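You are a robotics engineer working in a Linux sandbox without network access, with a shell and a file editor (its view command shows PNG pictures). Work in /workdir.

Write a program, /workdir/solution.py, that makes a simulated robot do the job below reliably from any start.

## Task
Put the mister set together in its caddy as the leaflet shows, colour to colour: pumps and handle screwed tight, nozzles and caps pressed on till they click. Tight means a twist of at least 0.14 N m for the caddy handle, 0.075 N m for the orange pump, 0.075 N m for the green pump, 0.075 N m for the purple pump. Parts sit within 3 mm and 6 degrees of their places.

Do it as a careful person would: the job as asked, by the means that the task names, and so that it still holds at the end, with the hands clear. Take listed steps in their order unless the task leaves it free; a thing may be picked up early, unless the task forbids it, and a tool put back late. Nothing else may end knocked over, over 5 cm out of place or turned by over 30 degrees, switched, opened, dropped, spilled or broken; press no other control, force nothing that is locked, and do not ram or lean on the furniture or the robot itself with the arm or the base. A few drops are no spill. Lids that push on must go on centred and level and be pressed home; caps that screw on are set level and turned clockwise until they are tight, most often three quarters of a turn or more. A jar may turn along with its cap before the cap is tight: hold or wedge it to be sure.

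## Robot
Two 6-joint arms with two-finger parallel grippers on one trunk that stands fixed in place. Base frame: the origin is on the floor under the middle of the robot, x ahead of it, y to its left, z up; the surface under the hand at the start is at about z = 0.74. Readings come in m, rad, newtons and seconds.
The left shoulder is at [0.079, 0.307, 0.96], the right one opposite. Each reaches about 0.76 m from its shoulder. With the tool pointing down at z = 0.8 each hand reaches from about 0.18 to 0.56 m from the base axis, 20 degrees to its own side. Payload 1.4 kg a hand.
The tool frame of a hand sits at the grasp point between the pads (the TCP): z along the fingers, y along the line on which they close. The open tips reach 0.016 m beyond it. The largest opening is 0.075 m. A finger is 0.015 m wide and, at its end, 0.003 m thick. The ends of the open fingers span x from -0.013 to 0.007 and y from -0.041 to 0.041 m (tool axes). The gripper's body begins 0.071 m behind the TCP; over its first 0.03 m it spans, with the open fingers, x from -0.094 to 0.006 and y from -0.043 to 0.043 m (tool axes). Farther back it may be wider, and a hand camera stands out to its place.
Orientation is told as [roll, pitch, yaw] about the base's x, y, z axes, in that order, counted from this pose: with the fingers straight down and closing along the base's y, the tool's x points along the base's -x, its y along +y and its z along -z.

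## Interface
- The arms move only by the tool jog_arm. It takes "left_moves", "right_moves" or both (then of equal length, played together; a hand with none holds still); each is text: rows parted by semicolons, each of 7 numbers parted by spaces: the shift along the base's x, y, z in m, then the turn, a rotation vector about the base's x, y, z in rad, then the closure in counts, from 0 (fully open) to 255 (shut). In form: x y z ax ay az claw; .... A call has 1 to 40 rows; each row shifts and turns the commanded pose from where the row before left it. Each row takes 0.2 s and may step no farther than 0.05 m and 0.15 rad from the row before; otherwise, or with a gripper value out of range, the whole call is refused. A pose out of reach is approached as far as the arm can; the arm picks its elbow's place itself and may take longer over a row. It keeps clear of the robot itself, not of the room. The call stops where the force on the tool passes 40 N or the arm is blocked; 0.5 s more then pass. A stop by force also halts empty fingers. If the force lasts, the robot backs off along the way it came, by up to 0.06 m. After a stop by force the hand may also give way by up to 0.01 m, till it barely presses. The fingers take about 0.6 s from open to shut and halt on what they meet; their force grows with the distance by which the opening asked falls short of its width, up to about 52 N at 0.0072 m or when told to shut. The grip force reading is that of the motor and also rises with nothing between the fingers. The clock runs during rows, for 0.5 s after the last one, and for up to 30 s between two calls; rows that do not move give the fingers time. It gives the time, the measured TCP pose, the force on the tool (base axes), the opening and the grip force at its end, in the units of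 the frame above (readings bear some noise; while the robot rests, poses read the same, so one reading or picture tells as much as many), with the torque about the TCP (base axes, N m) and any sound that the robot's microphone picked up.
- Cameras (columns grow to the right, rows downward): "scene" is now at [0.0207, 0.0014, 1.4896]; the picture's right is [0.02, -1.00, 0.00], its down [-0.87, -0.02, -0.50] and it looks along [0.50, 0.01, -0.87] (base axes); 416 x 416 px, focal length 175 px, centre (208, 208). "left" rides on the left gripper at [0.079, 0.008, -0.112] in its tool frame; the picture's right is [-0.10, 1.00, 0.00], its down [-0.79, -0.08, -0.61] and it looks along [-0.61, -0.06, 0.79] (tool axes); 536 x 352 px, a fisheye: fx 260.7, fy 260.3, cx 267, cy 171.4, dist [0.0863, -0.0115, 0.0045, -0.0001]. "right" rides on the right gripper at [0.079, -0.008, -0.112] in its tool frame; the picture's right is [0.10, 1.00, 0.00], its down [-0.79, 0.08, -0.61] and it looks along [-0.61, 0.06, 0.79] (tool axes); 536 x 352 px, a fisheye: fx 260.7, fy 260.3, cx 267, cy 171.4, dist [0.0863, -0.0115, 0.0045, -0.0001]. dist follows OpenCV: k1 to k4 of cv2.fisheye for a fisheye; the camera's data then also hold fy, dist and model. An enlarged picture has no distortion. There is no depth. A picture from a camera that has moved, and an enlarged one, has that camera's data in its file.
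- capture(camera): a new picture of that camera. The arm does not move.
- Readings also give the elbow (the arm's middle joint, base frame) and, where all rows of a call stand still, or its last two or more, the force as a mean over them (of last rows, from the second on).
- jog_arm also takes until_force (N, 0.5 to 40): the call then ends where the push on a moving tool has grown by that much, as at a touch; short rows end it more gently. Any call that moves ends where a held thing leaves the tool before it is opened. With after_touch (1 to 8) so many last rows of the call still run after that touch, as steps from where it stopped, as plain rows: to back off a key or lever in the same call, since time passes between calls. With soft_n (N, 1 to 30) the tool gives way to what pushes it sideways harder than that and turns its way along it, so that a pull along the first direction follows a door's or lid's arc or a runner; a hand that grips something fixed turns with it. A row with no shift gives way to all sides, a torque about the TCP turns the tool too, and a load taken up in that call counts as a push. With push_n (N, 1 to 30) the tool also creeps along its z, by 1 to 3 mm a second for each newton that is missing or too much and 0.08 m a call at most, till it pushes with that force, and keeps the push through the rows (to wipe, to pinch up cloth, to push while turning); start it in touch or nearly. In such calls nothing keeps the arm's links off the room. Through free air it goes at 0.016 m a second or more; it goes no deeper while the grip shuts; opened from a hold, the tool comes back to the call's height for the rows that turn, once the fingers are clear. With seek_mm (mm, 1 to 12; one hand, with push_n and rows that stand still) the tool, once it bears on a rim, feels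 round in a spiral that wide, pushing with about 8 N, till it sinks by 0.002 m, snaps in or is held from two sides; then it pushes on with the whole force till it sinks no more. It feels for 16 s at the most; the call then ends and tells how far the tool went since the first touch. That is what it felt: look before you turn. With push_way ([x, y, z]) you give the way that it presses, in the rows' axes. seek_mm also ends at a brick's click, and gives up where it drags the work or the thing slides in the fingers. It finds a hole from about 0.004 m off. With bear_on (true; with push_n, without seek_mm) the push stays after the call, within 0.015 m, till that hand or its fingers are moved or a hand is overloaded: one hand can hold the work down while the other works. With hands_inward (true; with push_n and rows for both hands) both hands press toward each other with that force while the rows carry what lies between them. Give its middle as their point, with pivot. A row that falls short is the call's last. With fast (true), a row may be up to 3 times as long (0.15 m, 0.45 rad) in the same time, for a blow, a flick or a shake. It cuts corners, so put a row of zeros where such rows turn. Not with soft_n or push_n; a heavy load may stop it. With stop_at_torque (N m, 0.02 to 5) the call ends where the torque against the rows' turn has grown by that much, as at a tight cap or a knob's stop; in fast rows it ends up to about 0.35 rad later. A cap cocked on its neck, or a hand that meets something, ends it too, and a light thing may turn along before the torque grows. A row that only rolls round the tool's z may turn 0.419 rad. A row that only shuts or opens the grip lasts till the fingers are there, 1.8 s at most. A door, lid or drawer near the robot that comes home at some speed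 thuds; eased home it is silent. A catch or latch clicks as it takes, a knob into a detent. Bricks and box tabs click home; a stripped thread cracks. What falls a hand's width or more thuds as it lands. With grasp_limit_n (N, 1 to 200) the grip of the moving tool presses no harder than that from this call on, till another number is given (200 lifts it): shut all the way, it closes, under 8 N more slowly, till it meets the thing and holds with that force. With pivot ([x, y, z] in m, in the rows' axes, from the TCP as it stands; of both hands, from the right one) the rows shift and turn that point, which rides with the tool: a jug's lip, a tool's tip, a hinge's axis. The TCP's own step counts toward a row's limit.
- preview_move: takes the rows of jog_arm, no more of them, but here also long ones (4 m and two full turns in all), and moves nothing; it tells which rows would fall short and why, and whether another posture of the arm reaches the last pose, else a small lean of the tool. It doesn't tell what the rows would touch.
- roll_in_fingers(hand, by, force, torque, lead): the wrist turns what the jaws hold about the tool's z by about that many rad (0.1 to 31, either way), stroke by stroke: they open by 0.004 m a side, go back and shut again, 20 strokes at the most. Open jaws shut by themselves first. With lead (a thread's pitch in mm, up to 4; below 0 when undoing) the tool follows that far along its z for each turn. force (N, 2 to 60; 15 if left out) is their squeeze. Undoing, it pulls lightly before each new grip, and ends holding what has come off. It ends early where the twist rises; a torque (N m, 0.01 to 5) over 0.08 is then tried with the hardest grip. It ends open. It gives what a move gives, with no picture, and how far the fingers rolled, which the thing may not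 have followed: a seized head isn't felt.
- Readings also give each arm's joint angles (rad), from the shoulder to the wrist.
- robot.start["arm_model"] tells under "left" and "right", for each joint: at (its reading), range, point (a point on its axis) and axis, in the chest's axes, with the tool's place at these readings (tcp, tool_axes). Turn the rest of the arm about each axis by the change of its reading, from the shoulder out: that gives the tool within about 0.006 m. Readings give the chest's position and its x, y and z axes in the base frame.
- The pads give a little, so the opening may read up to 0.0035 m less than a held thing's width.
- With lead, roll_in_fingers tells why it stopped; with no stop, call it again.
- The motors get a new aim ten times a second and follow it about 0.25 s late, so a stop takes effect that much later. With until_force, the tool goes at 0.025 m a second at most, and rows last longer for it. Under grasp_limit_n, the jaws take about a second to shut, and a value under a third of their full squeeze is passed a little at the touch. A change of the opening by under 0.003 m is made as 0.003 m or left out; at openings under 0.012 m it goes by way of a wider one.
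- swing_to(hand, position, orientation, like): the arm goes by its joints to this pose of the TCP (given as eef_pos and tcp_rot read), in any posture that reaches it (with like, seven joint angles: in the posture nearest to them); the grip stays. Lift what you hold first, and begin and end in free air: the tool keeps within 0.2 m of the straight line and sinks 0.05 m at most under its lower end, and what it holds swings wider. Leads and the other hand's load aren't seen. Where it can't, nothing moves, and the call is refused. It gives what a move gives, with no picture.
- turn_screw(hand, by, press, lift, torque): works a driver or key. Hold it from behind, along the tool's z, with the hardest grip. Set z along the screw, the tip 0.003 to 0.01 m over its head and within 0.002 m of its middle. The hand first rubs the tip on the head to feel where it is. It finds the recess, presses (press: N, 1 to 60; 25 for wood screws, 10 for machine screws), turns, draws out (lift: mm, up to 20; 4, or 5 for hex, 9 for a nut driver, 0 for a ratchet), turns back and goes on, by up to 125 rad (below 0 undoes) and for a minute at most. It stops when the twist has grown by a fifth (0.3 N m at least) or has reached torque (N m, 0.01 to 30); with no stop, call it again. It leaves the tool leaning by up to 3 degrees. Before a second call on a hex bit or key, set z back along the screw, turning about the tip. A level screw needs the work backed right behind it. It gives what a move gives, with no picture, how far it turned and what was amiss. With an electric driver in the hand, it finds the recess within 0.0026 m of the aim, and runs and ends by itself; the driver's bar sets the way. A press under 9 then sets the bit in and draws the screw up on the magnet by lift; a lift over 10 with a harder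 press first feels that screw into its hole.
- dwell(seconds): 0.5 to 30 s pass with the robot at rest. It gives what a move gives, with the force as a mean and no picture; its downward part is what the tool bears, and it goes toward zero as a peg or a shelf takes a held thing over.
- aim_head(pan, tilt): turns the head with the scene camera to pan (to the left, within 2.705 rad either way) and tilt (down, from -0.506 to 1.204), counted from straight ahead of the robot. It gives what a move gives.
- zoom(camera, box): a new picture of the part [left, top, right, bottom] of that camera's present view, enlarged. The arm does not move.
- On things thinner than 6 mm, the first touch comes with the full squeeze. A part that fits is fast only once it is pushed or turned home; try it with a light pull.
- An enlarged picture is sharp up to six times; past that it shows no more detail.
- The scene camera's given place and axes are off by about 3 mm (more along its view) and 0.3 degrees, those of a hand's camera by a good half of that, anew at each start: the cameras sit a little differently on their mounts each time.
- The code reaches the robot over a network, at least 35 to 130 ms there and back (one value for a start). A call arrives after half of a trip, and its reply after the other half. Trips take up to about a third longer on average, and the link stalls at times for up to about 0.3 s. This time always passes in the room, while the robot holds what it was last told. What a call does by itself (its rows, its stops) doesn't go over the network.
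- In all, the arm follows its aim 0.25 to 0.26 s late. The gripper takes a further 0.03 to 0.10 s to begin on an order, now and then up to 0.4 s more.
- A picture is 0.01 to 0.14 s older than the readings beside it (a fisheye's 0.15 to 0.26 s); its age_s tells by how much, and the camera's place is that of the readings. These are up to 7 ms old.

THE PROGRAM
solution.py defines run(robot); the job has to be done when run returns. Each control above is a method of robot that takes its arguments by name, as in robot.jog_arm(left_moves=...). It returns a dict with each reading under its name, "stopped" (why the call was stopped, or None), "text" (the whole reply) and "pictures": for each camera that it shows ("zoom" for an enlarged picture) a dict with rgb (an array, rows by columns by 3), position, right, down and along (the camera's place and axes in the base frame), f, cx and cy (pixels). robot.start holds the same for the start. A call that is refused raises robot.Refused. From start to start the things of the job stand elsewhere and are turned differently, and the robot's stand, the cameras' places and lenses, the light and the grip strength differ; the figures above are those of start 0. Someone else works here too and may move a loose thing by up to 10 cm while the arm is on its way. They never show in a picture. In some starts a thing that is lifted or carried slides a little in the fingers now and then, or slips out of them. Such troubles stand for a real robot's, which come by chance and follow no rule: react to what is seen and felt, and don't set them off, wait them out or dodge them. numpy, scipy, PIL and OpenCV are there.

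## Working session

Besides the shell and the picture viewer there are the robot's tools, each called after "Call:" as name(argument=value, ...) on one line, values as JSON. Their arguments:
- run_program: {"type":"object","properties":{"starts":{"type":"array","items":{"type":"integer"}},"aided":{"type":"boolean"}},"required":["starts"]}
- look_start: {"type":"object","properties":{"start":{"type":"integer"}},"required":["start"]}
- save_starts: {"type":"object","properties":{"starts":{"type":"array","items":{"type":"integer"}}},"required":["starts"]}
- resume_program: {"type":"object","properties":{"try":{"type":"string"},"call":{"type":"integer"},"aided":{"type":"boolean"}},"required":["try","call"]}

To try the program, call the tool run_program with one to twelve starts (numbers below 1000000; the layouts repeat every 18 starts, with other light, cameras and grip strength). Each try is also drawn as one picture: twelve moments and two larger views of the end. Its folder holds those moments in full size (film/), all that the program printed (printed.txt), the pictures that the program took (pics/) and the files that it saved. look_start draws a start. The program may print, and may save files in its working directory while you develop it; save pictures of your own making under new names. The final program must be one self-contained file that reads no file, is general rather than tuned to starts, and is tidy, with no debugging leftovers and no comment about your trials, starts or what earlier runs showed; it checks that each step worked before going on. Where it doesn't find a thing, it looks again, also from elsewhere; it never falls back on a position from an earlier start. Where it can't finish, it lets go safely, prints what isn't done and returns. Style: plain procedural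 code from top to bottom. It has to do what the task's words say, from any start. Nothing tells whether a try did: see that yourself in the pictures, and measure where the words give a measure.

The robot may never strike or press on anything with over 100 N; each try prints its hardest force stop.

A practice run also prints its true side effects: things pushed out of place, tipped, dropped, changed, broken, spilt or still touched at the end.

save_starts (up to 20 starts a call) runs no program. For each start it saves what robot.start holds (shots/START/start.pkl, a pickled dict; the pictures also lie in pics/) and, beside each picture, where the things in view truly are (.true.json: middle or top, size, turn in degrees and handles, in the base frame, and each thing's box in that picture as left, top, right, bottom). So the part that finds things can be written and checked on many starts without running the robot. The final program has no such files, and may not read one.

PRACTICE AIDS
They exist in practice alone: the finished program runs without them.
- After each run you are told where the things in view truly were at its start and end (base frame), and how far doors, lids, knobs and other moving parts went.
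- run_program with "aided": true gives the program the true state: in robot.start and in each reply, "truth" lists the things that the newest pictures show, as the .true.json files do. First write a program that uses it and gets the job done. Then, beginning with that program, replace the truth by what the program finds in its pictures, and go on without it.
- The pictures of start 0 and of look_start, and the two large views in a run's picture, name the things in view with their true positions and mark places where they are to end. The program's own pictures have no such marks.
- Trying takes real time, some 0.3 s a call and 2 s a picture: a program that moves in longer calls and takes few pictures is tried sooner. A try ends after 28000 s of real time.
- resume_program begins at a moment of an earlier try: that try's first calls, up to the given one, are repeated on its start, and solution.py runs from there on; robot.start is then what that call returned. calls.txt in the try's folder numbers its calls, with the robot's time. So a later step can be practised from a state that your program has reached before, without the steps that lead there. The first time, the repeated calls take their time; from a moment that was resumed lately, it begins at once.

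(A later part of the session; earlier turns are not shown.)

View /workdir/tmp/m.png

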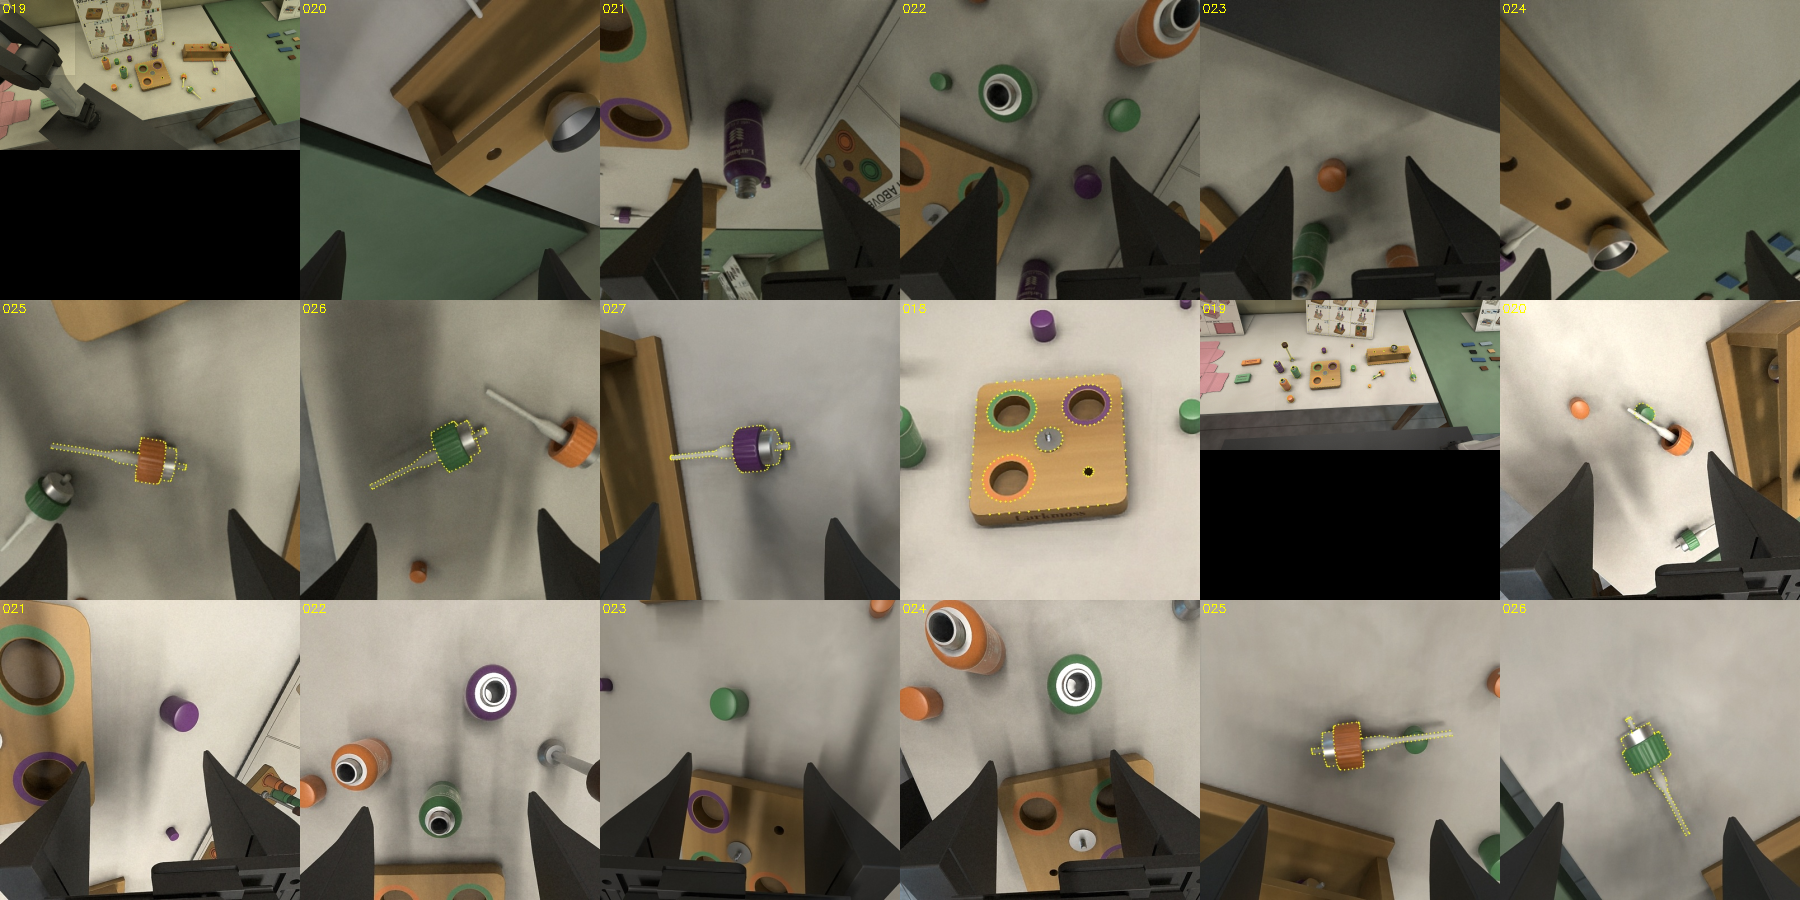

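```bash
cd /workdir && python3 - <<'E'
import cv2,numpy as np
a=cv2.imread('runs/034_start20/v/019.jpg')[150:800,0:800]
b=cv2.imread('shots/2/pics/000_scene.png')[120:280,30:230]; b=cv2.resize(b,(812,650),interpolation=cv2.INTER_CUBIC)
cv2.imwrite('tmp/m.png',cv2.resize(np.hstack([a,b]),None,fx=.75,fy=.75,interpolation=cv2.INTER_AREA))
E
```

```text
(no output)
```

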